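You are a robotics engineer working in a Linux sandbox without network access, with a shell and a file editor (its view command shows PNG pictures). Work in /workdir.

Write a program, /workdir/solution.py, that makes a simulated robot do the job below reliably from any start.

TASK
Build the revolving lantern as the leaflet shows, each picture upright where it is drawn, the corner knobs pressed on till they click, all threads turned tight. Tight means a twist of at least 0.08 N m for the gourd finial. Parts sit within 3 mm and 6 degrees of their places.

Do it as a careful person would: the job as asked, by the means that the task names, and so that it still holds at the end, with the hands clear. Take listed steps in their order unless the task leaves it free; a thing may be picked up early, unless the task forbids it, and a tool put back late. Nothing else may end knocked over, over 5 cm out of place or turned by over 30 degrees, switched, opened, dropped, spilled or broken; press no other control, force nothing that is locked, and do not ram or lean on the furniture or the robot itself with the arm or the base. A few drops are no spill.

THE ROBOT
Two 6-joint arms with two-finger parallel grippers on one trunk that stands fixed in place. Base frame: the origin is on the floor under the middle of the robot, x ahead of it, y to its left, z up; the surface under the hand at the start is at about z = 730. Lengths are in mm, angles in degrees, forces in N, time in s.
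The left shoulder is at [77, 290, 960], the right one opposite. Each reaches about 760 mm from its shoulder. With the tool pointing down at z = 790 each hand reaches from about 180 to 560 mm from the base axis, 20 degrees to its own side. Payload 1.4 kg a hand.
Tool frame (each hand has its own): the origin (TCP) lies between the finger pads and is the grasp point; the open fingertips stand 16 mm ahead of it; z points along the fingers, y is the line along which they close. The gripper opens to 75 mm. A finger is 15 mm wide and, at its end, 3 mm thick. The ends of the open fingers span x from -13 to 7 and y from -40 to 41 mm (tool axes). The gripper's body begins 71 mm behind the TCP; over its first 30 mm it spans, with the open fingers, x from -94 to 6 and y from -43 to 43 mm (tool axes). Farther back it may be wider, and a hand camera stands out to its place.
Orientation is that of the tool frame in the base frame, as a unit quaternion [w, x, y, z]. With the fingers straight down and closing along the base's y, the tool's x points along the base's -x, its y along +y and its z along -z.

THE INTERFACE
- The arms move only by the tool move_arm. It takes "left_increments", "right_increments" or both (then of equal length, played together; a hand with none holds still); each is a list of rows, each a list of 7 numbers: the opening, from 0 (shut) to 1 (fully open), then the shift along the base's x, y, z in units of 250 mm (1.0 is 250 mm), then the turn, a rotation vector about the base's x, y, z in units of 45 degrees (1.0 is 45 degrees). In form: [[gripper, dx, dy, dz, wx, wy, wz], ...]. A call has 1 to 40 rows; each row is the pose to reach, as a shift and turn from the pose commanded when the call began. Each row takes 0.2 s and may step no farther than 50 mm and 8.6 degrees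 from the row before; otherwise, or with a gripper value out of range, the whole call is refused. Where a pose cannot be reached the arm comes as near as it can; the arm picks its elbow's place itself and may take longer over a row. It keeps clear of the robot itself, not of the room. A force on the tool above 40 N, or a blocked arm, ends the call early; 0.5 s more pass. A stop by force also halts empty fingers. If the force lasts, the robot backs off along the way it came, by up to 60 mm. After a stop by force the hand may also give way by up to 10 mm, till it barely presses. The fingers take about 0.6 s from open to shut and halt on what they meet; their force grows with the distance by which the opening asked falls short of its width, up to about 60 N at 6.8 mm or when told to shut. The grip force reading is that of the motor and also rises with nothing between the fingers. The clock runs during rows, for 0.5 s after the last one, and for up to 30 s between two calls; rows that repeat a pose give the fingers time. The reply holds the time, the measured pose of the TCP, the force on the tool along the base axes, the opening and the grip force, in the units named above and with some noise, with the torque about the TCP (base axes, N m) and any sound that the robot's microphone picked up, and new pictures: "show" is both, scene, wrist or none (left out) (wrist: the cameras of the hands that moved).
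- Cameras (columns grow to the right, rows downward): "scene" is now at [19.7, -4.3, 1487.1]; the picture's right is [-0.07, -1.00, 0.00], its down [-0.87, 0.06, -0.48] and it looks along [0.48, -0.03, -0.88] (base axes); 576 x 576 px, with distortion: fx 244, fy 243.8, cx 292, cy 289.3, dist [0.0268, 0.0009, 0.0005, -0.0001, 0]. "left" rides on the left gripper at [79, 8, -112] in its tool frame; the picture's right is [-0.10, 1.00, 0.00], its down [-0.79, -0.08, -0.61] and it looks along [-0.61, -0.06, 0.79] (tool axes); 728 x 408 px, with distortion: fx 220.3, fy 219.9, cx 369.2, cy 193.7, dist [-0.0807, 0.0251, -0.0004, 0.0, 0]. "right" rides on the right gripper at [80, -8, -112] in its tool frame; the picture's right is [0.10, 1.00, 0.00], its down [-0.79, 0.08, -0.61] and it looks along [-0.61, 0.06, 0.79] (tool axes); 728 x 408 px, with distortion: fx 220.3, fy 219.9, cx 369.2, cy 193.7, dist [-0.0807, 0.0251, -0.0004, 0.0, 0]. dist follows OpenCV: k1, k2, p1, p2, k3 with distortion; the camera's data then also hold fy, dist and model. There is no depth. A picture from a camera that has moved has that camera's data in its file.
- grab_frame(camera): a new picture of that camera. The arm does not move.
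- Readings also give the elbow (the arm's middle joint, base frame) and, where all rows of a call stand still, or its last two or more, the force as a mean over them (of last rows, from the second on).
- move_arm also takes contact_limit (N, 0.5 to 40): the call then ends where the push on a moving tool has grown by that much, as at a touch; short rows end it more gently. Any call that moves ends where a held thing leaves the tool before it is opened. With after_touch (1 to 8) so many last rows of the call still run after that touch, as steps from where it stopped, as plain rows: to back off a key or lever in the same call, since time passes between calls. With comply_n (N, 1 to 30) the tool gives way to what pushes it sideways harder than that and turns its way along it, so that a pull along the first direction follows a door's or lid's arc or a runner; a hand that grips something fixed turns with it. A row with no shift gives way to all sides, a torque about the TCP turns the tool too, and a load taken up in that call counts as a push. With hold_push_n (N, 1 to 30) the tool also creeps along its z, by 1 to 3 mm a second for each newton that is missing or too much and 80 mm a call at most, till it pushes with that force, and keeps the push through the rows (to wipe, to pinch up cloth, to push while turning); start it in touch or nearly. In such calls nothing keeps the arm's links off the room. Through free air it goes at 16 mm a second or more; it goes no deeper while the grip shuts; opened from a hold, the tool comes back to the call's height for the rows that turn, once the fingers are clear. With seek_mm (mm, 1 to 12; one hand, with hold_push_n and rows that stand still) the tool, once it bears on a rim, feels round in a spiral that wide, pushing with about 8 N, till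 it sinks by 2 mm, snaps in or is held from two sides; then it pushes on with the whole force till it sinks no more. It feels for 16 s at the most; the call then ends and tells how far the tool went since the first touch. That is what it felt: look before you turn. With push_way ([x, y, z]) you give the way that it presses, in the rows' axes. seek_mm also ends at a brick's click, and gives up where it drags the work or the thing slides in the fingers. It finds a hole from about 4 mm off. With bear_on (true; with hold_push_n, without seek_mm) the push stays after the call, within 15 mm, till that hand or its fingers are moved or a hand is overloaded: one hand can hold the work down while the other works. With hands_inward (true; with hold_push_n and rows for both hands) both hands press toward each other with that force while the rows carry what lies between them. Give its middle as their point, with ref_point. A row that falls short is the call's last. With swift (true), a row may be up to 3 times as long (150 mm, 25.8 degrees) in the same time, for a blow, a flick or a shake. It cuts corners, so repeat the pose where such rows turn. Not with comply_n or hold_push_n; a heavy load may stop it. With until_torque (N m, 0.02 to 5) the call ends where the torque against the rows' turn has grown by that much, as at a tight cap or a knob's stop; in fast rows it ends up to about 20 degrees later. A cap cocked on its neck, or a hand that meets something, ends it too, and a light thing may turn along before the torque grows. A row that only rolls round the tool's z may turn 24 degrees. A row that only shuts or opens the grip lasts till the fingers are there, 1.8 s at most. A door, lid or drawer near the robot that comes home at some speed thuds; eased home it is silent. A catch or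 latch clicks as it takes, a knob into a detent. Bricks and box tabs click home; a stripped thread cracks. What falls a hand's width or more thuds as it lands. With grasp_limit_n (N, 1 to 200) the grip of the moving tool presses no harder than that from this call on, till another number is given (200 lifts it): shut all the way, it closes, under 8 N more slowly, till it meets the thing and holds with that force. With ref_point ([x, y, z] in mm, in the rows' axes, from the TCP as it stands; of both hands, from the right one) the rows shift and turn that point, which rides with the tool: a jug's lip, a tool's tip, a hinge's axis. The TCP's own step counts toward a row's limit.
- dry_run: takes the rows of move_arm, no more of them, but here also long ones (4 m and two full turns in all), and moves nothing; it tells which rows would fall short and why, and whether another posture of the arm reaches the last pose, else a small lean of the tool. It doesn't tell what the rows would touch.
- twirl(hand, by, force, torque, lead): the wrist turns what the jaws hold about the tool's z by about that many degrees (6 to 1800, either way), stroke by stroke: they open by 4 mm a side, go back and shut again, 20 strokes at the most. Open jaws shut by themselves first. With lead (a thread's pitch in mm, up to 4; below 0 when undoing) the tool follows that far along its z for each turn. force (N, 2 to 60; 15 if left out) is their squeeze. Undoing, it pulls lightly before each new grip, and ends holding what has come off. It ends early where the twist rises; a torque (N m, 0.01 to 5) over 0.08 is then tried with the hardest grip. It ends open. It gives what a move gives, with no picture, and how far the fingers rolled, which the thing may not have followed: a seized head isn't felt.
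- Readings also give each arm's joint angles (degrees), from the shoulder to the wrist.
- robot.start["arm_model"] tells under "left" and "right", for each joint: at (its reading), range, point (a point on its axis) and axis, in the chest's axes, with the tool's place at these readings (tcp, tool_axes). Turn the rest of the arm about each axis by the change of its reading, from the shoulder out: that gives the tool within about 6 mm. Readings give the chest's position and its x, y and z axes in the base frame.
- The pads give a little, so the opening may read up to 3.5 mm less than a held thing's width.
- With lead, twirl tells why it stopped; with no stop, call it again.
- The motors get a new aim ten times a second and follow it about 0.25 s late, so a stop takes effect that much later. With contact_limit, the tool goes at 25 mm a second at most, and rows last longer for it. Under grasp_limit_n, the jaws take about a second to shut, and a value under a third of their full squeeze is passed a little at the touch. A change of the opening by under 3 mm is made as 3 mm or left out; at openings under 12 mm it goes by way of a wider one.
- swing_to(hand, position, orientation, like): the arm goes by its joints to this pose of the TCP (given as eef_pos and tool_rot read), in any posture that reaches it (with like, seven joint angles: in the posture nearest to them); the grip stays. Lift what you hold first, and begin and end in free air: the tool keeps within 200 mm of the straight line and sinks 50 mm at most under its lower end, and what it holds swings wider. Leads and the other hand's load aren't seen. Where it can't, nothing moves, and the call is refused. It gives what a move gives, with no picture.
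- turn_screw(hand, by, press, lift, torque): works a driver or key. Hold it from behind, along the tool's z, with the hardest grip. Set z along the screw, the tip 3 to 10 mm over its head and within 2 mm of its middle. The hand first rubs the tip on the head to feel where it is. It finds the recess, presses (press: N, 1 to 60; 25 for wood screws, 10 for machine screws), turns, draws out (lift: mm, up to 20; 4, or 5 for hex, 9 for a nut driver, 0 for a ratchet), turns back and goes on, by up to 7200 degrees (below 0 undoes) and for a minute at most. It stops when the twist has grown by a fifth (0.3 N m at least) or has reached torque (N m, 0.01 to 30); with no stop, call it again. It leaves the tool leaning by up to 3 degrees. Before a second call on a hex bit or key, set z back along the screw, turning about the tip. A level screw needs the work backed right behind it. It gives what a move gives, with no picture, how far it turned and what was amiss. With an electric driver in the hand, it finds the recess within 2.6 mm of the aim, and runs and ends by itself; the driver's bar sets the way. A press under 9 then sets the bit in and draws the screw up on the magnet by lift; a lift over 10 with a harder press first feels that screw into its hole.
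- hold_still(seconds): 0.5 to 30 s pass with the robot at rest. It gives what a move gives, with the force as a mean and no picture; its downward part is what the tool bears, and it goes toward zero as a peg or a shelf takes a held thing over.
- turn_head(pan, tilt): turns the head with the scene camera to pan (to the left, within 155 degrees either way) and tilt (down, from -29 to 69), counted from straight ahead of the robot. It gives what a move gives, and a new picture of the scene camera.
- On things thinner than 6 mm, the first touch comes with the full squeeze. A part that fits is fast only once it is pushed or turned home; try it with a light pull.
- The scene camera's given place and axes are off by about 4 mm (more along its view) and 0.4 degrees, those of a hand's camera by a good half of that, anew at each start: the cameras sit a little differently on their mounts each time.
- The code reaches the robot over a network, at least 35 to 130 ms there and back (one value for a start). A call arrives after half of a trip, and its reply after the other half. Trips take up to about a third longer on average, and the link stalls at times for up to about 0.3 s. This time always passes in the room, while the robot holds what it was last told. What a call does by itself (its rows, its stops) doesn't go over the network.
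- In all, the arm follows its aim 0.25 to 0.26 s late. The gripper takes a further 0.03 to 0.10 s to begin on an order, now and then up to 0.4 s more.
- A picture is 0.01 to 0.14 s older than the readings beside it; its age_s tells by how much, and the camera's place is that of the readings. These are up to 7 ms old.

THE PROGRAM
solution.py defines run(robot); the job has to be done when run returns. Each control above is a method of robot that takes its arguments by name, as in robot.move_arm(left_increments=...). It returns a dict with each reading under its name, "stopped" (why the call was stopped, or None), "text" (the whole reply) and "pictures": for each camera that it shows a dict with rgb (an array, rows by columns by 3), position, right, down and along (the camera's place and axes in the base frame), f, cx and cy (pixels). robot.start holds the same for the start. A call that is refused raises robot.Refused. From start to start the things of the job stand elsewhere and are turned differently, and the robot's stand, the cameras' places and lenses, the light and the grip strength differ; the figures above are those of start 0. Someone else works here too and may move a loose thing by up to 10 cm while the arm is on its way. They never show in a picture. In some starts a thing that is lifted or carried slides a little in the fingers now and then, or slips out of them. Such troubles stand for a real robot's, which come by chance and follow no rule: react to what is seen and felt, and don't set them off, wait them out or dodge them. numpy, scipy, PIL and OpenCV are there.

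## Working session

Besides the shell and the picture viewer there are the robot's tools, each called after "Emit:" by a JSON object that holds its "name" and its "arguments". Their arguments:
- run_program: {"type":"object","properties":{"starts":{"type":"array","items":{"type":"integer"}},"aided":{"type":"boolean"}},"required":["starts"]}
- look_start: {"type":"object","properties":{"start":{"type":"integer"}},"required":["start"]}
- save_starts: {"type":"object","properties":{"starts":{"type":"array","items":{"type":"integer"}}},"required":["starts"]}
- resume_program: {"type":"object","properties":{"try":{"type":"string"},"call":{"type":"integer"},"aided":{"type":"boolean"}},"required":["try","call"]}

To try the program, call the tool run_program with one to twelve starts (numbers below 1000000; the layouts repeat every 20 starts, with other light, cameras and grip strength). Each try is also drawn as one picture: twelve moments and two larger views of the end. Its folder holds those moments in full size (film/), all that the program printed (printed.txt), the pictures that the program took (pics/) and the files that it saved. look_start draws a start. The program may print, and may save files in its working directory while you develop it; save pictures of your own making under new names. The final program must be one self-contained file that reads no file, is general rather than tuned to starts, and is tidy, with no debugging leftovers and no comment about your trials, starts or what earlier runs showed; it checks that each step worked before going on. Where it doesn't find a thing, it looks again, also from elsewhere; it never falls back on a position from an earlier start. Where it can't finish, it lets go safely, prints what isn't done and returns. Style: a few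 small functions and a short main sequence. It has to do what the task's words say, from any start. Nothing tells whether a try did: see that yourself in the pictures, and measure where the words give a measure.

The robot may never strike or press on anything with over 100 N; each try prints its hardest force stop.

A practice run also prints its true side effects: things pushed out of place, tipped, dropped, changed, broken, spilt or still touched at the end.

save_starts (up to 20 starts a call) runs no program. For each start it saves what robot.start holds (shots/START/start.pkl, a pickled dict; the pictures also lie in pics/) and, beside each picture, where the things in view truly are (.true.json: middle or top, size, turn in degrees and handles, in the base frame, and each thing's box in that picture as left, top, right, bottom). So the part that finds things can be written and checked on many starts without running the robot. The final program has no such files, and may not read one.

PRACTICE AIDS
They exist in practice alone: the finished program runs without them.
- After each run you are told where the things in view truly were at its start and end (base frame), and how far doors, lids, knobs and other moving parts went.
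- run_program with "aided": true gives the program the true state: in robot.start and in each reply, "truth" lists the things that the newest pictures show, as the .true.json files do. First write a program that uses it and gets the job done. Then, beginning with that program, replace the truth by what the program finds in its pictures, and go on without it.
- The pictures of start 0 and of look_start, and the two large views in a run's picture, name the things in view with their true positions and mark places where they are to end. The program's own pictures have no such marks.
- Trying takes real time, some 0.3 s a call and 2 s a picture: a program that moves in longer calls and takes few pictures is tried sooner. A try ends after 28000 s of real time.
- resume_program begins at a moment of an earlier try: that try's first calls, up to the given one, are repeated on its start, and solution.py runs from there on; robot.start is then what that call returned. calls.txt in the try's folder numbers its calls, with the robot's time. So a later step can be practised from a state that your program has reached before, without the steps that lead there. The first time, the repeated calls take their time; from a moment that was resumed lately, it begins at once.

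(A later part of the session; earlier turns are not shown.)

```bash
cd /workdir/dev; cat src/c_parts.py src/d_arm.py
```

```text
# ---------------------------------------------------------------- the parts, each in its own frame with z up

TABLE, TRAY, DECK = 730., 736., 754.
CORNERS = ((60, 60), (-60, 60), (-60, -60), (60, -60))
WELLS = ((0, 33), (0, -33))

BASE = Shape([(block(75, 75, -14, 0), None), (block(75, 75, -.1, 0), lacquer), (block(2, 36, -1, 2.5, 74.5), None)], [
    (loop[::-1], lacquer) for loop in [oblong(4.5, 35, 0, 70), ring(4.05, 0)]
    + [oblong(5.1, 5.1, 0, *corner) for corner in CORNERS] + [ring(19.6, 0, *well) for well in WELLS]])
CANDLE = Shape([(turned((17.5, 0), (19, 1.5), (19, 25)), None)], [(ring(18.7, 25), bright)])
SPINDLE = Shape([(turned((6, 12), (6, 99)), yellow), (turned((2.5, 0), (4, 3), (4, 12)), yellow),
                 (turned((2.7, 99), (2.7, 117), (1, 122)), None)])
SPINDLE_HOLDER = Shape([(turned((15, 0), (15, 10)), None)])
DRUM = Shape([(turned((7, 53), (7, 64)), yellow), (turned((40.5, 0), (40.5, 52)), None)],
             [(ring(38.8, 52)[::-1], bright), (ring(3, 64)[::-1], bright)])
DRUM_AFAR = Shape([(turned((7, 53), (7, 64)), yellow), (turned((40.5, 0), (40.5, 52)), dark)], [(ring(37, 52), dark)])
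WHEEL = Shape([(turned((40, 0), (40, 7)), yellow), (turned((7, 0), (7, 17)), None)], [(ring(7, 17), red), (ring(3, 17)[::-1], lacquer)])
GROOVE = ((9.05, -1.8, 13), (9.05, -1.8, 131), (9.05, 1.8, 131), (9.05, 1.8, 13))
POST = Shape([(block(9, 9, 12, 138), yellow), (Piece([*oblong(3.5, 3.5, 0), *block(5, 5, 2, 12).corners]), yellow),
              (turned((4, 138), (4, 152), (1.5, 160)), yellow)],
             [(carry(at(yaw=yaw), GROOVE), bright) for yaw in (0, 90, 180, 270)])
POST_HOLDER = Shape([(block(12, 12, 0, 10), yellow)])
FIELD = ((-46.5, -1.55, 6), (46.5, -1.55, 6), (46.5, -1.55, 118), (-46.5, -1.55, 118))
PANELS = {tint: Shape([(Piece([*oblong(52, 1.5, 0), *block(54.5, 1.5, 4, 124).corners]), yellow)],
                      [(oblong(50, 1.5, 124.1), bright)] + [(carry(at(yaw=yaw), FIELD), tint) for yaw in (0, 180)])
          for tint in (red, gold, blue, green)}
STILE = Shape([(block(4, 1.5, 4, 124, x=-50.5), wood)])
RACK = Shape([(block(43, 6, 0, 10), None)])
ROOF = Shape([(block(75, 75, 0, 8), None), (block(75, 75, 7.9, 8), lacquer), (turned((8.5, 8), (8.5, 20)), None),
              (turned((3, 20), (3, 30)), None)],
             [(loop[::-1], lacquer) for x, y in CORNERS for loop in (ring(4.6, 8, x, y), oblong(20, 20, 8, x * .483, y * .483))])
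KNOB = Shape([(turned((9, 0), (9, 11), (7.6, 16), (4.3, 21.5)), gold)])
FINIAL = Shape([(turned((11.5, 0), (12.5, 12), (6.5, 19)), gold), (turned((6, 19), (8.2, 24.4), (6.5, 28), (1, 34)), gold)])

FINGER = [(x, y, z) for z, low, high, thick in ((16, -3, 7, 3), (-14, -19, 7, 13), (-48, -45, 7, 24.5), (-71, -48, 7, 24.5))
          for x in (low, high) for y in (0, thick)]
FINGERS = [Shape([(Piece(np.array(FINGER) * (1, side, 1)), None)]) for side in (1, -1)]
PALM = Shape([(Piece([(x, y, z) for x in (-94, 7) for y in (-46, 46) for z in (-67, -240)]), None)])
HOUSING = Shape([(Piece([(x, y, z) for x, z in ((97, -96), (113, -117), (80, -150), (0, -200), (0, -110))
                         for y in (-32, 32)]), None)])
BALL = 60 * unit(np.array([way for way in itertools.product(range(-2, 3), repeat=3) if max(map(abs, way)) == 2], float))
STAND = Shape([(block(125, 440, 800, 866, x=38), None)] + [(Piece([*ring(58, 860, 60, y, 12), *ring(58, 1200, 60, y, 12)]), None) for y in (300, -300)])


def hand(width):
    """The gripper's shapes with their frames in the tool's frame."""
    return [(FINGERS[0], at(y=width / 2)), (FINGERS[1], at(y=-width / 2)), (PALM, at())]


# ---------------------------------------------------------------- the arms

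JOINTS = [0, 1, 3, 4, 5, 6]
DOWN = pose(turn=(0, 180, 0))
OPENING = 75.
PINCH = (2, 0, 9)
BACKLASH = np.array([.18, .08, .05, .03, .1, .06])
FRICTION = np.array([.37, 1.35, .7, .5, .72, .6])
STIFFNESS = np.array([80, 80, 80, 10, 10, 10])
HOME = np.array([0, 24.4, 81, 74.5, 89.4, 0])

# What an arm learns from pictures: its joints' offsets, its camera's shift and turn on the mount, the passing play of the
# joints, the shift of the whole arm, the lantern's place and yaw, and the shift and turn of a part in the fingers.
OFFSET, MOUNT, PLAY, SHIFT, SITE, SLIP = (slice(*ends) for ends in itertools.pairwise((0, 6, 12, 18, 21, 24, 30)))
SIGMAS = np.array([.4, .4, .5, 2.4, 1.4, 2.6, 2, 2, 2, .2, .2, .2, .1, .15, .15, .22, .14, .12, 1.8, 1.8, 2, *np.ones(9)])


class Trouble(Exception):
    """A step that did not work."""


class Lost(Trouble):
    """The lantern is not where it was."""


class Arm:
    """One arm. Its joints' true angles differ from the readings by offsets that are learnt from pictures."""

    def __init__(self, robot, side):
        self.robot, self.side = robot, side
        model, chest = robot.start['arm_model'][side], np.array(robot.start['chest position'])
        self.zero, self.limits = np.array(model['at'])[JOINTS], np.array(model['range'], float)[JOINTS]
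        self.limits += (3, -3)
        self.limits[2, 0] = 22
        self.pivots, self.axes = np.array(model['point'])[JOINTS] + chest, unit(np.array(model['axis'])[JOINTS])
        self.rest = pose(model['tcp'] + chest)
        self.rest[:3, :3] = Rotation.from_matrix(np.transpose(model['tool_axes'])).as_matrix()
        self.camera, self.cast = Picture(robot.start['pictures'][side]), colour_cast(robot.start['pictures'][side])
        self.mount = inv(self.rest) @ self.camera.eye
        self.read, self.sent, self.slack = self.zero.copy(), self.zero.copy(), np.zeros(6)
        self.lead, self.ways = np.array([-FRICTION, FRICTION]), np.ones(6)
        self.opening = self.width = min(robot.start[side + '_gripper_width'], OPENING)
        self.reply, self.load, self.clicked, self.stale, self.mate = robot.start, [], False, False, None
        self.home_slopes, self.sighted = self.chain(HOME)[1][:3], self.zero
        self.errors, self.spread = np.zeros(len(SIGMAS)), np.diag(SIGMAS ** 2)
        self.errors[SHIFT] = 1, 0, -4

    def links(self, angles):
        """The tool's pose at these angles, a point on each joint's axis, and the axes."""
        frame, pivots, axes = np.eye(4), np.zeros((6, 3)), np.zeros((6, 3))
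        for j, change in enumerate(angles - self.zero):
            pivots[j], axes[j] = carry(frame, self.pivots[j]), frame[:3, :3] @ self.axes[j]
            swing = pose(turn=self.axes[j] * change)
            swing[:3, 3] = self.pivots[j] - swing[:3, :3] @ self.pivots[j]
            frame = frame @ swing
        return frame @ self.rest, pivots, axes

    def chain(self, angles):
        """The tool's pose at these angles, and how it moves for each degree of each joint."""
        frame, pivots, axes = self.links(angles)
        return frame, np.c_[np.radians(np.cross(axes, frame[:3, 3] - pivots)), axes].T

    def truly(self, angles, errors=None):
        """Like chain, but where the tool truly is at these readings, which are about right at the home pose."""
        errors = self.errors if errors is None else errors
        frame, slopes = self.chain(angles + errors[OFFSET] + errors[PLAY] - self.slack)
        frame[:3, 3] += errors[SHIFT] - self.home_slopes @ errors[OFFSET]
        return frame, slopes

    def tool(self, errors=None):
        return self.truly(self.read, errors)[0]

    def lens(self, errors=None):
        """The camera's pose in the tool's frame."""
        shift, turn = (self.errors if errors is None else errors)[MOUNT].reshape(2, 3)
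        return pose(shift) @ self.mount @ pose(turn=turn)

    def eye(self, errors=None):
        return self.tool(errors) @ self.lens(errors)

    def heading(self, point):
        """The direction from the shoulder to a point."""
        return np.degrees(np.arctan2(*(point[:2] - self.pivots[0, :2])[::-1]))

    def solve(self, goal, angles=None):
        """The readings at which the tool truly is at goal, leaning where it must, and its miss in mm and degrees."""
        if angles is None:
            heading = self.heading(goal[:3, 3])
            roll = wrap(heading - yaw_of(goal @ pose(turn=(0, 180, 0))))
            angles = np.array([heading * self.axes[0, 2], 30, 80, 50, 90, np.clip(roll, -110, 110) * self.axes[0, 2]])
        weights, (low, high) = np.array([1, 1, 1, .7, .7, .7]), self.limits.T
        for _ in range(20):
            frame, slopes = self.truly(angles)
            miss = np.r_[goal[:3, 3] - frame[:3, 3], turn_of(goal @ inv(frame))]
            slopes, free = slopes * weights[:, None], np.ones(6, bool)
            for _ in range(3):
                step = np.linalg.solve(slopes.T @ slopes * np.outer(free, free) + .01 * np.eye(6),
                                       slopes.T @ (miss * weights) * free)
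                stuck = (angles <= low) & (step < 0) | (angles >= high) & (step > 0)
                if not stuck.any():
                    break
                free &= ~stuck
            if np.abs(step).max() < .004:
                break
            angles = np.clip(angles + step * min(1, 25 / np.abs(step).max()), low, high)
        return angles, norm(miss)

    def series(self, goals, angles=None):
        """The readings for poses that are taken in turn."""
        return [angles := self.solve(goal, angles)[0] for goal in goals]

    def note(self, reply):
        """Takes in a reply; the TCP's reading refines the rounded joint angles."""
        angles = np.array(reply[self.side + '_joint angles'])[JOINTS]
        frame, slopes = self.chain(angles)
        slopes = slopes[:3]
        miss = reply[self.side + '_eef_pos'] - frame[:3, 3]
        angles = angles + slopes.T @ np.linalg.solve(slopes @ slopes.T + 6 * np.eye(3), miss)
        self.slack = np.clip(self.slack + angles - self.read, -BACKLASH, BACKLASH)
        self.read, self.reply, self.width = angles, reply, reply[self.side + '_gripper_width']
        self.clicked |= 'snap' in reply['text']

    def send(self, path, still=3, **options):
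        """Plays a list of commanded joint angles, a row each."""
        if self.stale:
            self.rebase()
        path = [np.clip(angles, *(self.limits + (-2.5, 2.5)).T) for angles in path]
        rows, last = [], self.sent
        for angles in path:
            before, after = self.chain(last)[0], self.chain(angles)[0]
            count = int(max(norm(after[:3, 3] - before[:3, 3]) / 42, norm(turn_of(after @ inv(before))) / 7.5)) + 1
            rows += list(np.linspace(last, angles, count + 1)[1:])
            last = angles
        rows += [last] * still
        while rows:
            start, steps = self.chain(self.sent)[0], []
            while rows and len(steps) < 40 and (not steps or norm(steps[-1][4:]) < 3.3):
                self.sent = rows.pop(0)
                frame = self.chain(self.sent)[0]
                steps.append([float(self.opening / OPENING), *((frame[:3, 3] - start[:3, 3]) / 250).tolist(),
                              *(turn_of(frame @ inv(start)) / 45).tolist()])
            self.note(self.robot.move_arm(**{self.side + '_increments': steps}, **options))
            hitch = self.reply['stopped'] or 'out of reach' in self.reply['text'] and 'out of reach'
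            if hitch:
                for arm in (self, self.mate):
                    arm.note(self.reply)
                    arm.sent, arm.stale = arm.read, True
                raise Trouble(f'{self.side} arm stopped: {hitch}')

    def reaches(self, stops):
        """Asks the robot whether the arm keeps clear of its trunk through these joint readings."""
        start, rows, turn = self.chain(self.sent)[0], [], np.zeros(3)
        for angles in (*np.linspace(self.read, stops[0], 7)[1:], *stops[1:]):
            frame = self.chain(angles + (0, 2, 1, -.5, 0, 0))[0]
            short = turn_of(frame @ inv(start))
            turn = min(short, short - 360 * unit(short), key=lambda way: norm(way - turn))
            rows.append([.5, *((frame[:3, 3] - start[:3, 3]) / 250).tolist(), *(turn / 45).tolist()])
        text = self.robot.dry_run(**{self.side + '_increments': rows})['text']
        return 'short' not in text or 'other arm' in text

    def follow(self, path, free=True, still=3, **options):
        """Leads the joints' readings along path, each pushed just far enough ahead to beat its friction."""
        path = np.array([self.read, *path])
        moves = np.diff(path, axis=0)
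        ways = np.zeros_like(moves)
        for i in range(len(moves)):
            ahead = path[min(i + 3, len(moves))] - path[i]
            ways[i] = np.where(np.abs(ahead) > .03, np.sign(ahead), ways[i - 1])
        leads = self.lead.mean(0) + ways * (self.lead[1] - self.lead[0]) / 2
        slack = functools.reduce(lambda slack, move: np.clip(slack + move, -BACKLASH, BACKLASH), moves, self.slack)
        self.send(path[1:] + leads, still, **options)
        self.slack = slack
        if free:
            moved = (self.read - path[max(0, len(path) - 6)]) * ways[-1] > .12
            short = (path[-1] - self.read) * ways[-1] > .06
            change = np.clip(path[-1] - self.read, -1, 1) * np.where(moved, .4, short * .8)
            self.lead[0] += change * np.where(ways[-1] < 0, 1, .15)
            self.lead[1] += change * np.where(ways[-1] > 0, 1, .15)

    def line(self, goal, step):
        """Joint readings along the straight line from where the tool is to goal."""
        start, angles, path = self.tool(), self.read, []
        shift, turn = goal[:3, 3] - start[:3, 3], turn_of(goal @ inv(start))
        count = int(max(norm(shift), norm(turn) * 5) / step) + 1
        for share in np.arange(1, count + 1) / count:
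            frame = pose(turn=turn * share) @ start
            frame[:3, 3] = start[:3, 3] + shift * share
            angles, miss = self.solve(frame, angles)
            path.append(angles)
        if miss > 15:
            raise Trouble(f'{self.side} arm cannot reach {goal[:3, 3].round()}')
        return path

    def move(self, goal, step=15., **options):
        """Goes straight to goal, slowing down at the end."""
        path = self.line(goal, step)
        last = path[-2] if len(path) > 1 else self.read
        self.follow(path[:-1] + [last + (path[-1] - last) * share for share in (.5, .8, 1)], **options)

    def balls(self, angles):
        """The middles of four balls that hold the elbow, the forearm and the wrist."""
        pivots = self.links(angles)[1]
        return np.array([pivots[2], pivots[2:4].mean(0), pivots[3], pivots[4]])

    def gap(self, angles, cloud, width, load=()):
        """How far the arm and its load keep from the points of cloud, the robot's stand and the trays."""
        tool, bodies = self.truly(angles)[0], [*hand(width), (HOUSING, at()), *load]
        own = np.vstack([carry(tool @ frame, piece.corners) for shape, frame in bodies[2:] for piece in shape.pieces])
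        skin = np.vstack([own, carry(tool, HOUSING.cloud[::5]), carry(tool, PALM.cloud[::15])])
        gaps = [own[:, 2].min() - TRAY] + [piece.gap(skin).min() for piece in STAND.pieces]
        gaps += [norm(cloud - ball).min() - norm(BALL[0]) for ball in self.balls(angles)]
        cloud = cloud[norm(cloud - tool[:3, 3]) < 260]
        if len(cloud):
            gaps += [piece.gap(carry(inv(tool @ frame), cloud)).min() for shape, frame in bodies for piece in shape.pieces]
        return min(gaps)

    def route(self, stops):
        """Joint readings for each row of a way through stops, eased at each."""
        path = []
        for start, end in zip(stops, stops[1:]):
            before, after = self.chain(start)[0], self.chain(end)[0]
            rows = max(np.abs((end - start) / (5, 5, 6, 7, 7, 7.5)).max(), norm(turn_of(after @ inv(before))) / 7,
                       norm(after[:3, 3] - before[:3, 3]) / 38)
            if rows > .02:
                speeds = np.minimum(np.arange(1., rows + 3.5), 3)
                speeds = np.minimum(speeds, speeds[::-1])
                path += [start + (end - start) * share for share in np.cumsum(speeds) / speeds.sum()]
        return path or [stops[-1]]

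    def raised(self, angles, height):
        frame = self.truly(angles)[0]
        return angles if frame[2, 3] > height else self.solve(at(z=height - frame[2, 3]) @ frame, angles)[0]

    def swing(self, end, cloud):
        """Goes by the joints, as high as it takes to clear the points of cloud."""
        def gaps(path):
            return [self.gap(angles, cloud, max(self.width, self.opening), self.load) for angles in path]

        wanted, best = min(22, min(gaps([self.read, end])) - 1), None
        low = min(self.chain(angles)[0][2, 3] for angles in (self.read, end))
        for height in np.r_[0, np.arange(low + 40, 1130, 35)]:
            path = self.route([self.read, self.raised(self.read, height), self.raised(end, height), end])
            fine = np.vstack([np.linspace(a, b, 3)[1:] for a, b in zip([self.read, *path], path)])
            least = min(gaps(fine))
            if best is None or least > best[0]:
                best = least, path
            if least >= wanted:
                break
        log('swing', self.side, round(wanted), round(best[0]), round(height), len(best[1]))
        if best[0] < min(wanted, 5):
            raise Trouble(f'{self.side} arm finds no free way')
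        self.follow(best[1])

    def stoop(self, goal, point, axis=(0, 0, 1), rise=28., free=True):
        """Brings a point of the tool straight along axis until the tool is at goal.

        On the way the tool turns a little about that point, so that every joint is under way and none sticks.
        """
        end = self.solve(goal, self.read)[0]
        slopes = self.truly(end)[1]
        turns = np.array(list(itertools.product(np.arange(-2, 2.1, .5), repeat=3)))
        twists = np.c_[np.radians(np.cross(goal[:3, :3] @ point, turns)) - rise * np.array(axis), turns]
        moves = np.linalg.solve(slopes.T @ slopes + .002 * np.eye(6), slopes.T @ twists.T).T
        merits = np.abs(moves).min(1).clip(max=1.1) - .06 * norm(turns) + .3 * (moves * self.ways > 0).all(1)
        move = moves[merits.argmax()]
        self.ways = np.sign(move)
        path = end + self.ways * BACKLASH - self.slack - np.linspace(1, 0, int(rise / 4) + 1)[:, None] * move
        back = np.array(self.route([self.read, path[0]])) + np.where(path[0] > self.read, self.lead[1], self.lead[0])
        self.send([*back, *(path + np.where(move > 0, self.lead[1], self.lead[0]))])
        self.slack = self.ways * BACKLASH
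        log('   stoop', move, path[-1] - self.read, self.lead[(move > 0).astype(int), range(6)], end)
        if free:
            short = (path[-1] - self.read).clip(-1.5, 1.5)
            self.lead[(move > 0).astype(int), range(6)] += .9 * short - .55 * short.clip(-.35, .35)

    def settle(self, goal, within=2.2):
        """Stoops along the fingers until their pinch is where goal has it."""
        for _ in range(4):
            self.stoop(goal, PINCH, -goal[:3, 2])
            log('settle', carry(self.tool(), PINCH) - carry(goal, PINCH))
            if norm(carry(goal, PINCH) - carry(self.tool(), PINCH)) < within:
                break

    def loaded(self, angles, force, point=(0, 0, 0)):
        """The angles to ask for, so that the joints' springs bear down on a point of the tool with a force."""
        frame, slopes = self.truly(angles)
        levers = slopes[2] + np.radians(np.cross(slopes[3:].T, frame[:3, :3] @ point))[:, 2]
        return angles - force * np.degrees(np.degrees(levers) / 1000 / STIFFNESS)

    def press(self, point, forces, **options):
        self.send([self.loaded(self.read, force, point) for force in forces], **options)

    def rebase(self):
        """Makes the commanded pose a known one again, after the robot has changed it by itself."""
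        frame = self.chain(self.read)[0]
        with contextlib.suppress(self.robot.Refused):
            reply = self.robot.swing_to(hand=self.side, position=frame[:3, 3].tolist(), like=np.insert(self.read, 2, 0).tolist(),
                                        orientation=np.roll(Rotation.from_matrix(frame[:3, :3]).as_quat(), 1).tolist())
            self.sent, self.stale = self.read, False
            self.note(reply)

    def grip(self, width, **options):
        """Moves the fingers, with the arm's joints eased so that they stay where they are."""
        self.opening = width
        self.send([self.read + self.lead.mean(0)], still=6, **options)
        return self.width

    def site(self, errors=None):
        """The lantern's frame, on the deck of its base."""
        x, y, yaw = (self.errors if errors is None else errors)[SITE]
        return at(x, y, DECK, yaw)

    def bodies(self):
        """The shapes of the hand and its load, with their frames in the tool's."""
        return [*hand(self.width), (HOUSING, at()), *self.load]

    def cloud(self, angles):
        tool = self.truly(angles)[0]
        return np.vstack([carry(tool @ frame, shape.cloud[::3]) for shape, frame in self.bodies()]
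                         + [ball + BALL for ball in self.balls(angles)])

    def forget(self, unknowns, values, sigmas):
        self.errors[unknowns], self.spread[unknowns], self.spread[:, unknowns] = values, 0, 0
        self.spread[unknowns, unknowns] = np.diag(np.square(sigmas))

    def expect(self, site, shift, turn):
        self.forget(SITE, (*site[:2, 3], yaw_of(site)), (shift, shift, turn))

    def photo(self):
        """A new picture. What was known of the joints' play fades as far as they have moved since the last."""
        keep = np.ones(len(SIGMAS))
        keep[PLAY], self.sighted = .8 * np.exp(-np.abs(self.read - self.sighted).max() / 15), self.read
        self.errors, self.spread = keep * self.errors, np.outer(keep, keep) * self.spread + np.diag((1 - keep ** 2) * SIGMAS ** 2)
        return Picture(self.robot.grab_frame(camera=self.side)['pictures'][self.side], self.cast)

    def learn(self, picture, shape, place, covers, unknowns, *doubts):
        """Learns from a shape whose frame in the camera's is place(errors). Tells whether it was seen.

        Some unknowns may have changed by the first of the doubts; a further one is taken if it fits clearly better.
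        The covers, which may hide it, are given in the camera's frame.
        """
        best = None, None, .32
        for doubt in doubts:
            spread = self.spread.copy()
            spread[unknowns, unknowns] += np.diag(np.square(doubt))
            found = find(picture, shape, lambda x: place(self.errors + x), spread, covers)
            merit = found[2] - (unknowns == SLIP) * max(found[0] @ np.linalg.solve(spread, found[0]) - 10, 0) / 25
            log('learn', self.side, 'slip' if unknowns == SLIP else 'site', round(found[2], 2), (self.errors + found[0])[unknowns], round(merit, 2), (self.errors + found[0])[:9])
            best = (*found[:2], merit) if merit > best[2] + .1 else best
            if best[2] > .8:
                break
        if best[0] is not None:
            self.errors, self.spread = self.errors + best[0], best[1]
        return best[0] is not None

    def sight(self, picture, shape, covers=(), drift=0.):
        """Learns from a picture of the lantern, which may have drifted by some mm. Tells whether it was seen."""
        covers = seen_from(inv(self.lens()), [*covers, *hand(self.width)])
        return self.learn(picture, shape, lambda errors: inv(self.eye(errors)) @ self.site(errors), covers, SITE,
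                          (drift, drift, drift / 2))
```

```bash
cd /workdir/dev; cat src/e_hand.py src/f_bench.py
```

```text
# ---------------------------------------------------------------- kinds of parts, and how to grip them

@dataclasses.dataclass(eq=False)
class Kind:
    """How a kind of part is handled; heights are in its own frame."""
    name: str
    shape: Shape
    tint: object                # what shows at its middle
    period: float               # it is gripped and set alike after this turn about z
    pinch: float                # height of the grip
    width: float                # what the jaws then hold
    opening: float
    squeeze: float
    pitches: tuple              # how far the fingers may lean from the vertical, the best first
    depth: float                # how far it goes down into its seat
    lean: float = .3            # how crooked it may stand
    holder: Shape = Shape([])
    shifts: tuple = ((0, 0),)   # places of the grip, ahead and up, the best first
    aside: float = 0.           # how far from its side it is looked at
    front: Shape = None         # what the camera sees of it in the hand, if not all
    skirt: float = 0.           # how far it reaches down past the part of it that enters
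    proud: float = 0.           # how far it stays above its seat until it is pressed or turned home
    traced: bool = False        # whether its edges help to find the lantern afterwards


KINDS = {kind.name: kind for kind in (
    Kind('roof', ROOF, red, 90, 17, 16.5, 36, 50, (0, 15, 30, 40), 22, traced=True),
    *(Kind(name, PANELS[tint], tint, 180, 113, 3, 28, 30, (37, 44, 30, 50, 23), 126, 3., RACK, ((0, 0), (12, 0), (-20, 0)),
           aside=60, front=STILE, traced=True)
      for name, tint in (('moon panel', blue), ('star panel', red), ('lotus panel', green), ('carp panel', gold))),
    Kind('post', POST, yellow, 90, 108, 18, 40, 40, (20, 30, 10, 0, 40), 12, 1., POST_HOLDER, ((0, 0), (0, 15)), traced=True),
    Kind('wheel', WHEEL, gold, 15, 16, 14, 32, 20, (0, 15, 30), 12, shifts=((-1, 0),)),
    Kind('drum', DRUM, pale, 15, 61, 14, 32, 20, (0, 15, 30, 45), 23, shifts=((-1.5, 0),), skirt=53),
    Kind('spindle', SPINDLE, yellow, 15, 78, 12, 36, 30, (20, 10, 30, 0, 40, -10), 12, 1., SPINDLE_HOLDER),
    Kind('candle', CANDLE, pale, 15, 23, 38, 58, 22, (0, 15, -15, 30, -25), 12),
    Kind('finial', FINIAL, gold, 15, 9, 24.5, 44, 20, (0, 10, -10), 8, shifts=((-2, 0),), proud=6),
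    Kind('knob', KNOB, gold, 15, 12, 18, 38, 40, (0, 10, 20, 30, 40, -10), 14, proud=2.5))}


@dataclasses.dataclass(eq=False)
class Part:
    kind: Kind
    frame: np.ndarray           # where it stands, or stood before it was taken
    arm: Arm = None             # the arm that is to take it
    taken: np.ndarray = None    # its frame in the tool's as it was gripped
    held: np.ndarray = None     # the same now, while it is in the hand


@dataclasses.dataclass(order=True)
class Plan:
    """A way to move a part: its frame and its seat as turned for the grip, which is given in its frame."""
    effort: float
    frame: np.ndarray = dataclasses.field(compare=False)
    grip: np.ndarray = dataclasses.field(compare=False)
    seat: np.ndarray = dataclasses.field(compare=False)
    look: np.ndarray = dataclasses.field(compare=False)


def aim(point, yaw, pitch=0., back=0., lean=0.):
    """The tool's pose with the fingertips' pinch on a point or back from it, pitched towards yaw."""
    return at(*point, yaw) @ pose(turn=(lean, -pitch, 0)) @ DOWN @ at(z=-back) @ at(*-np.array(PINCH))


def effort(arm, goals, cloud, width, strict):
    """How awkward it is for the arm to take these poses in turn."""
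    total, angles = 0, None
    for goal in goals:
        angles, miss = arm.solve(goal, angles)
        room = np.minimum(angles - arm.limits[:, 0], arm.limits[:, 1] - angles)
        total += strict * miss + (np.maximum(10 - room, 0) ** 2).sum() / 10 + abs(angles[5]) / 60
        total += max(angles[2] - 134, 0) ** 2 / 4 + max(55 - angles[2], 0) ** 2 / 30
        if miss > 15:
            return total + 1000
        total += max(12 - arm.gap(angles, cloud, width), 0) ** 2
    return total


def plans(arm, part, seat, cloud):
    """Ways to grip a part and to set it into a seat of the lantern, the easiest first."""
    kind, found, yaws = part.kind, [], np.arange(0, 360, max(part.kind.period, 30))
    for (rank, pitch), (place, (along, up)) in itertools.product(enumerate(kind.pitches), enumerate(kind.shifts)):
        if len(found) > 8 and min(found).effort < 3 * (rank + place):
            continue
        grip = aim((along, 0, kind.pinch + up), 0, pitch)
        sets = [effort(arm, [arm.site() @ seat @ at(z=rise, yaw=yaw) @ grip for rise in (kind.depth + kind.skirt + 30, 0)],
                       cloud, kind.width + 12, 80) for yaw in yaws]
        for yaw in yaws if min(sets) < 1000 else ():
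            frame = part.frame @ at(yaw=yaw)
            take = effort(arm, [frame @ grip, at(z=18) @ frame @ grip], cloud, kind.opening, 15)
            if take < 1000:
                look, side = min((effort(arm, [frame @ grip @ at(0, side, -70)], cloud, kind.opening, 3), side)
                                 for side in {kind.aside, -kind.aside})
                found.append(Plan(take + look / 2 + min(sets) + 3 * (rank + place), frame, grip,
                                  seat @ at(yaw=yaws[np.argmin(sets)]), frame @ grip @ at(0, side, -70)))
    return sorted(found)


def locate(arm, picture, shape, frame, sigmas, covers=(), pivot=0.):
    """Refines a shape's frame from a picture, all in the tool's frame. Returns it and the share of edges found."""
    back = inv(arm.lens())

    def moved(x):
        return frame @ at(z=pivot) @ pose(x[:3], x[3:]) @ at(z=-pivot)

    covers = seen_from(back, [*covers, *hand(arm.width)])
    x, _, share = find(picture, shape, lambda x: back @ moved(x), np.diag(np.square(sigmas)), covers)
    log('locate', round(share, 2), x)
    return moved(x), share


# ---------------------------------------------------------------- the bench: what stands where

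PARK = np.array([-40, 5, 85, 80, 90, -20.])
HANDY = (350, -55)
# Where the idle hand may stand to watch the lantern: ahead of it, to the hand's own side, above the deck, yaw and pitch.
LOOKOUTS = [(x, y, z, yaw, pitch) for x, yaw in ((-40, 5), (30, 5), (90, 45))
            for y, z, pitch in itertools.product((145, 190, 240), (120, 165, 215), (15, 35))]


def grid(z, spacing=5.):
    """Points over the part of the table that the arms reach."""
    x, y = np.meshgrid(np.arange(150, 720, spacing), np.arange(-720, 560, spacing), indexing='ij')
    return np.stack([x, y, np.full(x.shape, z)], -1)


def tray_spots(picture):
    """Places on the trays, which are the bluest wide things on the table, and at their rims."""
    points = grid(TRAY)
    pixels = picture.pixels(carry(inv(picture.eye), points))
    rgb = cv2.blur(picture.colours(pixels), (3, 3)) + 10
    hues, lit = np.diff(np.log(rgb)), (rgb.sum(-1) > .55 * np.median(rgb.sum(-1))) & (look_up(picture.free, pixels) > .5)
    bluest = lit & (hues.sum(-1) > np.percentile(hues.sum(-1)[lit], 85))
    tray = cv2.medianBlur((lit & (norm(hues - np.median(hues[bluest], 0)) < .045)).astype('u1'), 3)
    return points[5 * cv2.distanceTransform(1 - tray, cv2.DIST_L2, 5) < 55]


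def identify(pictures, spots, names):
    """The parts with these names, the large ones first. What one picture suggests has to hold up in the others."""
    parts = []
    for kind in (kind for kind in KINDS.values() if kind.name in names):
        shape, count, guesses, found = DRUM_AFAR if kind.name == 'drum' else kind.shape + kind.holder, names.count(kind.name), [], []
        for picture in pictures:
            for _, frame in hunt(picture, shape, kind.tint, kind.period, spots, count + 2):
                if all(norm((frame - guess)[:2, 3]) > 6 or abs(wrap(yaw_of(inv(guess) @ frame), kind.period)) > 10 for guess in guesses):
                    guesses.append(frame)
        for merit, frame in sorted((confirm(pictures, shape, guess) for guess in guesses), key=lambda entry: -entry[0]):
            if all(norm((frame - other)[:2, 3]) > 25 for _, other in found):
                found.append((merit, frame))
        log('identify', kind.name, np.array([merit for merit, _ in found[:count + 2]]))
        for merit, frame in found[:count]:
            parts.append(Part(kind, frame))
            for picture in pictures:
                picture.claim(shape, frame)
    return parts


class Bench:
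    """The arms, the loose parts, and the lantern as far as it is built."""

    def __init__(self, robot):
        self.robot, self.arms = robot, [Arm(robot, side) for side in ('left', 'right')]
        self.arms[0].mate, self.arms[1].mate = self.arms[::-1]
        self.cast = colour_cast(robot.start['pictures']['scene'])
        self.loose, self.lantern, self.lookout = None, BASE, None

    def things(self, arm, but=None):
        """Points on the lantern and the loose parts; before the survey, wherever parts might be."""
        if self.loose is None:
            points = grid(895., 25.).reshape(-1, 3)
            others = [points[norm(points[:, :2] - arm.site()[:2, 3]) > 190]]
        else:
            others = [carry(part.frame, part.kind.shape.cloud) for part in self.loose if part is not but and part.held is None]
        return np.vstack([carry(arm.site(), self.lantern.cloud), *others])

    def swing(self, arm, angles):
        arm.swing(angles, np.vstack([self.things(arm), arm.mate.cloud(arm.mate.read)]))

    def nearest(self, point):
        return min(self.arms, key=lambda arm: norm(arm.pivots[0, :2] - point[:2]))

    def park(self, but=None):
        for arm in self.arms[::-1] if self.lookout is self.arms[1] else self.arms:
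            if arm is not but and np.abs(arm.read - PARK).max() > 10:
                self.swing(arm, PARK)
        self.lookout = None

    def doubt(self, arm, angles, tools):
        """How unsure it stays where the arm's load is at these poses, if the other arm looks on from these angles."""
        other, (shape, held), total = arm.mate, arm.load[0], 0
        back = inv(other.truly(angles)[0] @ other.lens())
        fingers, lantern = seen_from(inv(other.lens()), hand(12)), back @ other.site()
        for tool, weight in zip(tools, (1, .4)):
            tool = lantern @ inv(arm.site()) @ tool
            covers = fingers + seen_from(tool, arm.bodies()[:-1])
            depth = unit((tool @ held - tool @ arm.lens())[:3, 3])
            total += weight / (worth(other.camera, shape, tool @ held, depth, covers + [(self.lantern, lantern)]) + .5)
        return total + 2 / (worth(other.camera, self.lantern, lantern, lantern[:3, 2], covers) + .5)

    def post_lookout(self, arm, tools, skip):
        """Brings the other hand to where it best sees the arm's load, clear of the arm at these poses."""
        other, options = arm.mate, []
        side, cloud = np.sign(other.pivots[0, 1]), np.vstack([self.things(other), *map(arm.cloud, arm.series(tools))])
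        for x, y, z, yaw, pitch in LOOKOUTS:
            angles, miss = other.solve(aim(other.site()[:3, 3] + (x, side * y, z), -side * yaw, pitch))
            if miss < 25 and other.gap(angles, cloud, 12) > 38:
                there = np.abs(other.read - angles).max() < 5
                options.append((self.doubt(arm, angles, tools[1:]) * (.7 if there else 1), there, angles))
        options.sort(key=lambda option: option[0])
        for doubt, there, angles in options[skip:] + options[:skip]:
            if there or other.reaches([angles]):
                if not there:
                    other.opening = 12
                    self.swing(other, angles)
                log('lookout', round(doubt, 2), len(options), there, other.tool()[:3, 3] - other.site()[:3, 3])
                self.lookout = other
                return
        self.park(arm)

    def relay(self, arm):
        """The arm's tool in the frame of the lookout's tool, by way of the lantern that both have seen."""
        return inv(self.lookout.tool()) @ self.lookout.site() @ inv(arm.site()) @ arm.tool()

    def overview(self):
        self.park()
        return Picture(self.robot.grab_frame(camera='scene')['pictures']['scene'], self.cast)

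    def peer(self, arm, goal, opening=OPENING):
        """A picture by the hand at goal, or None if it cannot get there."""
        angles, miss = arm.solve(goal)
        self.park(arm)
        if miss < 60 and arm.gap(angles, self.things(arm), OPENING, arm.load) > 20 and arm.reaches([angles]):
            arm.opening = arm.opening if arm.load else opening
            self.swing(arm, angles)
            return arm.photo()
        log('no view', goal[:3, 3], round(miss))

    def view(self, arm, turn=0., pitch=25., back=80., lean=0., drift=1.):
        """Looks at the lantern, turned from the arm's own side. Tells whether it was seen."""
        top = arm.site()[:3, 3] + (0, 0, self.lantern.cloud[:, 2].max())
        picture = self.peer(arm, aim(top, arm.heading(top) + turn, pitch, back, lean))
        return picture is not None and arm.sight(picture, self.lantern, arm.load, drift)

    def learn(self, arm, views):
        """Learns the arm's errors from views of the base."""
        if sum(self.view(arm, *view, drift=0.) for view in views) < 2:
            raise Trouble(f'the {arm.side} hand does not see the base')

    def find_base(self):
        """Finds the bare base in the head's picture, which it returns."""
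        picture = self.overview()
        if self.loose is None:
            picture.claim(ROOF, hunt(picture, ROOF, red, 90, grid(TRAY).reshape(-1, 3), 1)[0][1])
        for part in self.loose or ():
            picture.claim(part.kind.shape, part.frame)
        score, frame = hunt(picture, BASE, red, 360, grid(DECK).reshape(-1, 3), 1)[0]
        log('base', round(score, 2), frame[:2, 3], yaw_of(frame))
        for arm in self.arms:
            arm.expect(frame, 6, 3)
        return picture

    def find_lantern(self):
        """Finds the partly built lantern, which may have been shifted, first by the head and then by a free hand."""
        picture, arm = self.overview(), min(self.arms, key=lambda arm: len(arm.load))
        before, shifts = arm.site(), np.array(list(itertools.product(range(-120, 121, 3), repeat=2)))
        frames = poses(np.pad(shifts[norm(shifts).argsort()], ((0, 0), (0, 4)))) @ before
        scores = search(picture, self.lantern, inv(picture.eye) @ frames, reach=1.5)
        log('lantern', scores.max(), scores[0], frames[scores.argmax()][:2, 3])
        for frame, turn in itertools.product((frames[scores.argmax()], before), (0, 30)):
            arm.expect(frame, 6, 3)
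            if self.view(arm, turn, 20):
                arm.mate.expect(arm.site(), 3, 1)
                return
        arm.expect(before, 6, 3)
        raise Lost('the lantern is not to be found')

    def survey(self, names, shift=0):
        """Looks from the head and then from both hands, each over its own tray, where the parts with these names stand."""
        pictures, site = [self.overview()], self.arms[1].site()
        pictures[0].claim(self.lantern.moved(site) + STAND, at())
        spots = tray_spots(pictures[0])
        for arm in self.arms:
            side = np.sign(arm.pivots[0, 1])
            own = spots[side * (spots[:, 1] - site[1, 3]) > 0]
            for x, y, pitch in ((-30, -60, 0), (100, -60, 10), (100, 80, 10), (-30, 80, 0)) if len(own) else ():
                middle = np.percentile(own, (3, 97), axis=0).mean(0)
                picture = self.peer(arm, aim(middle + (x + shift, side * (y - shift), 205), 0, pitch), 12)
                if picture:
                    picture.eye = arm.eye()
                    for shape, frame in (self.lantern, arm.site()), (STAND, at()), *seen_from(arm.tool(), hand(12)):
                        picture.claim(shape, frame)
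                    pictures.append(picture)
        self.loose = identify(pictures, spots, names)
```

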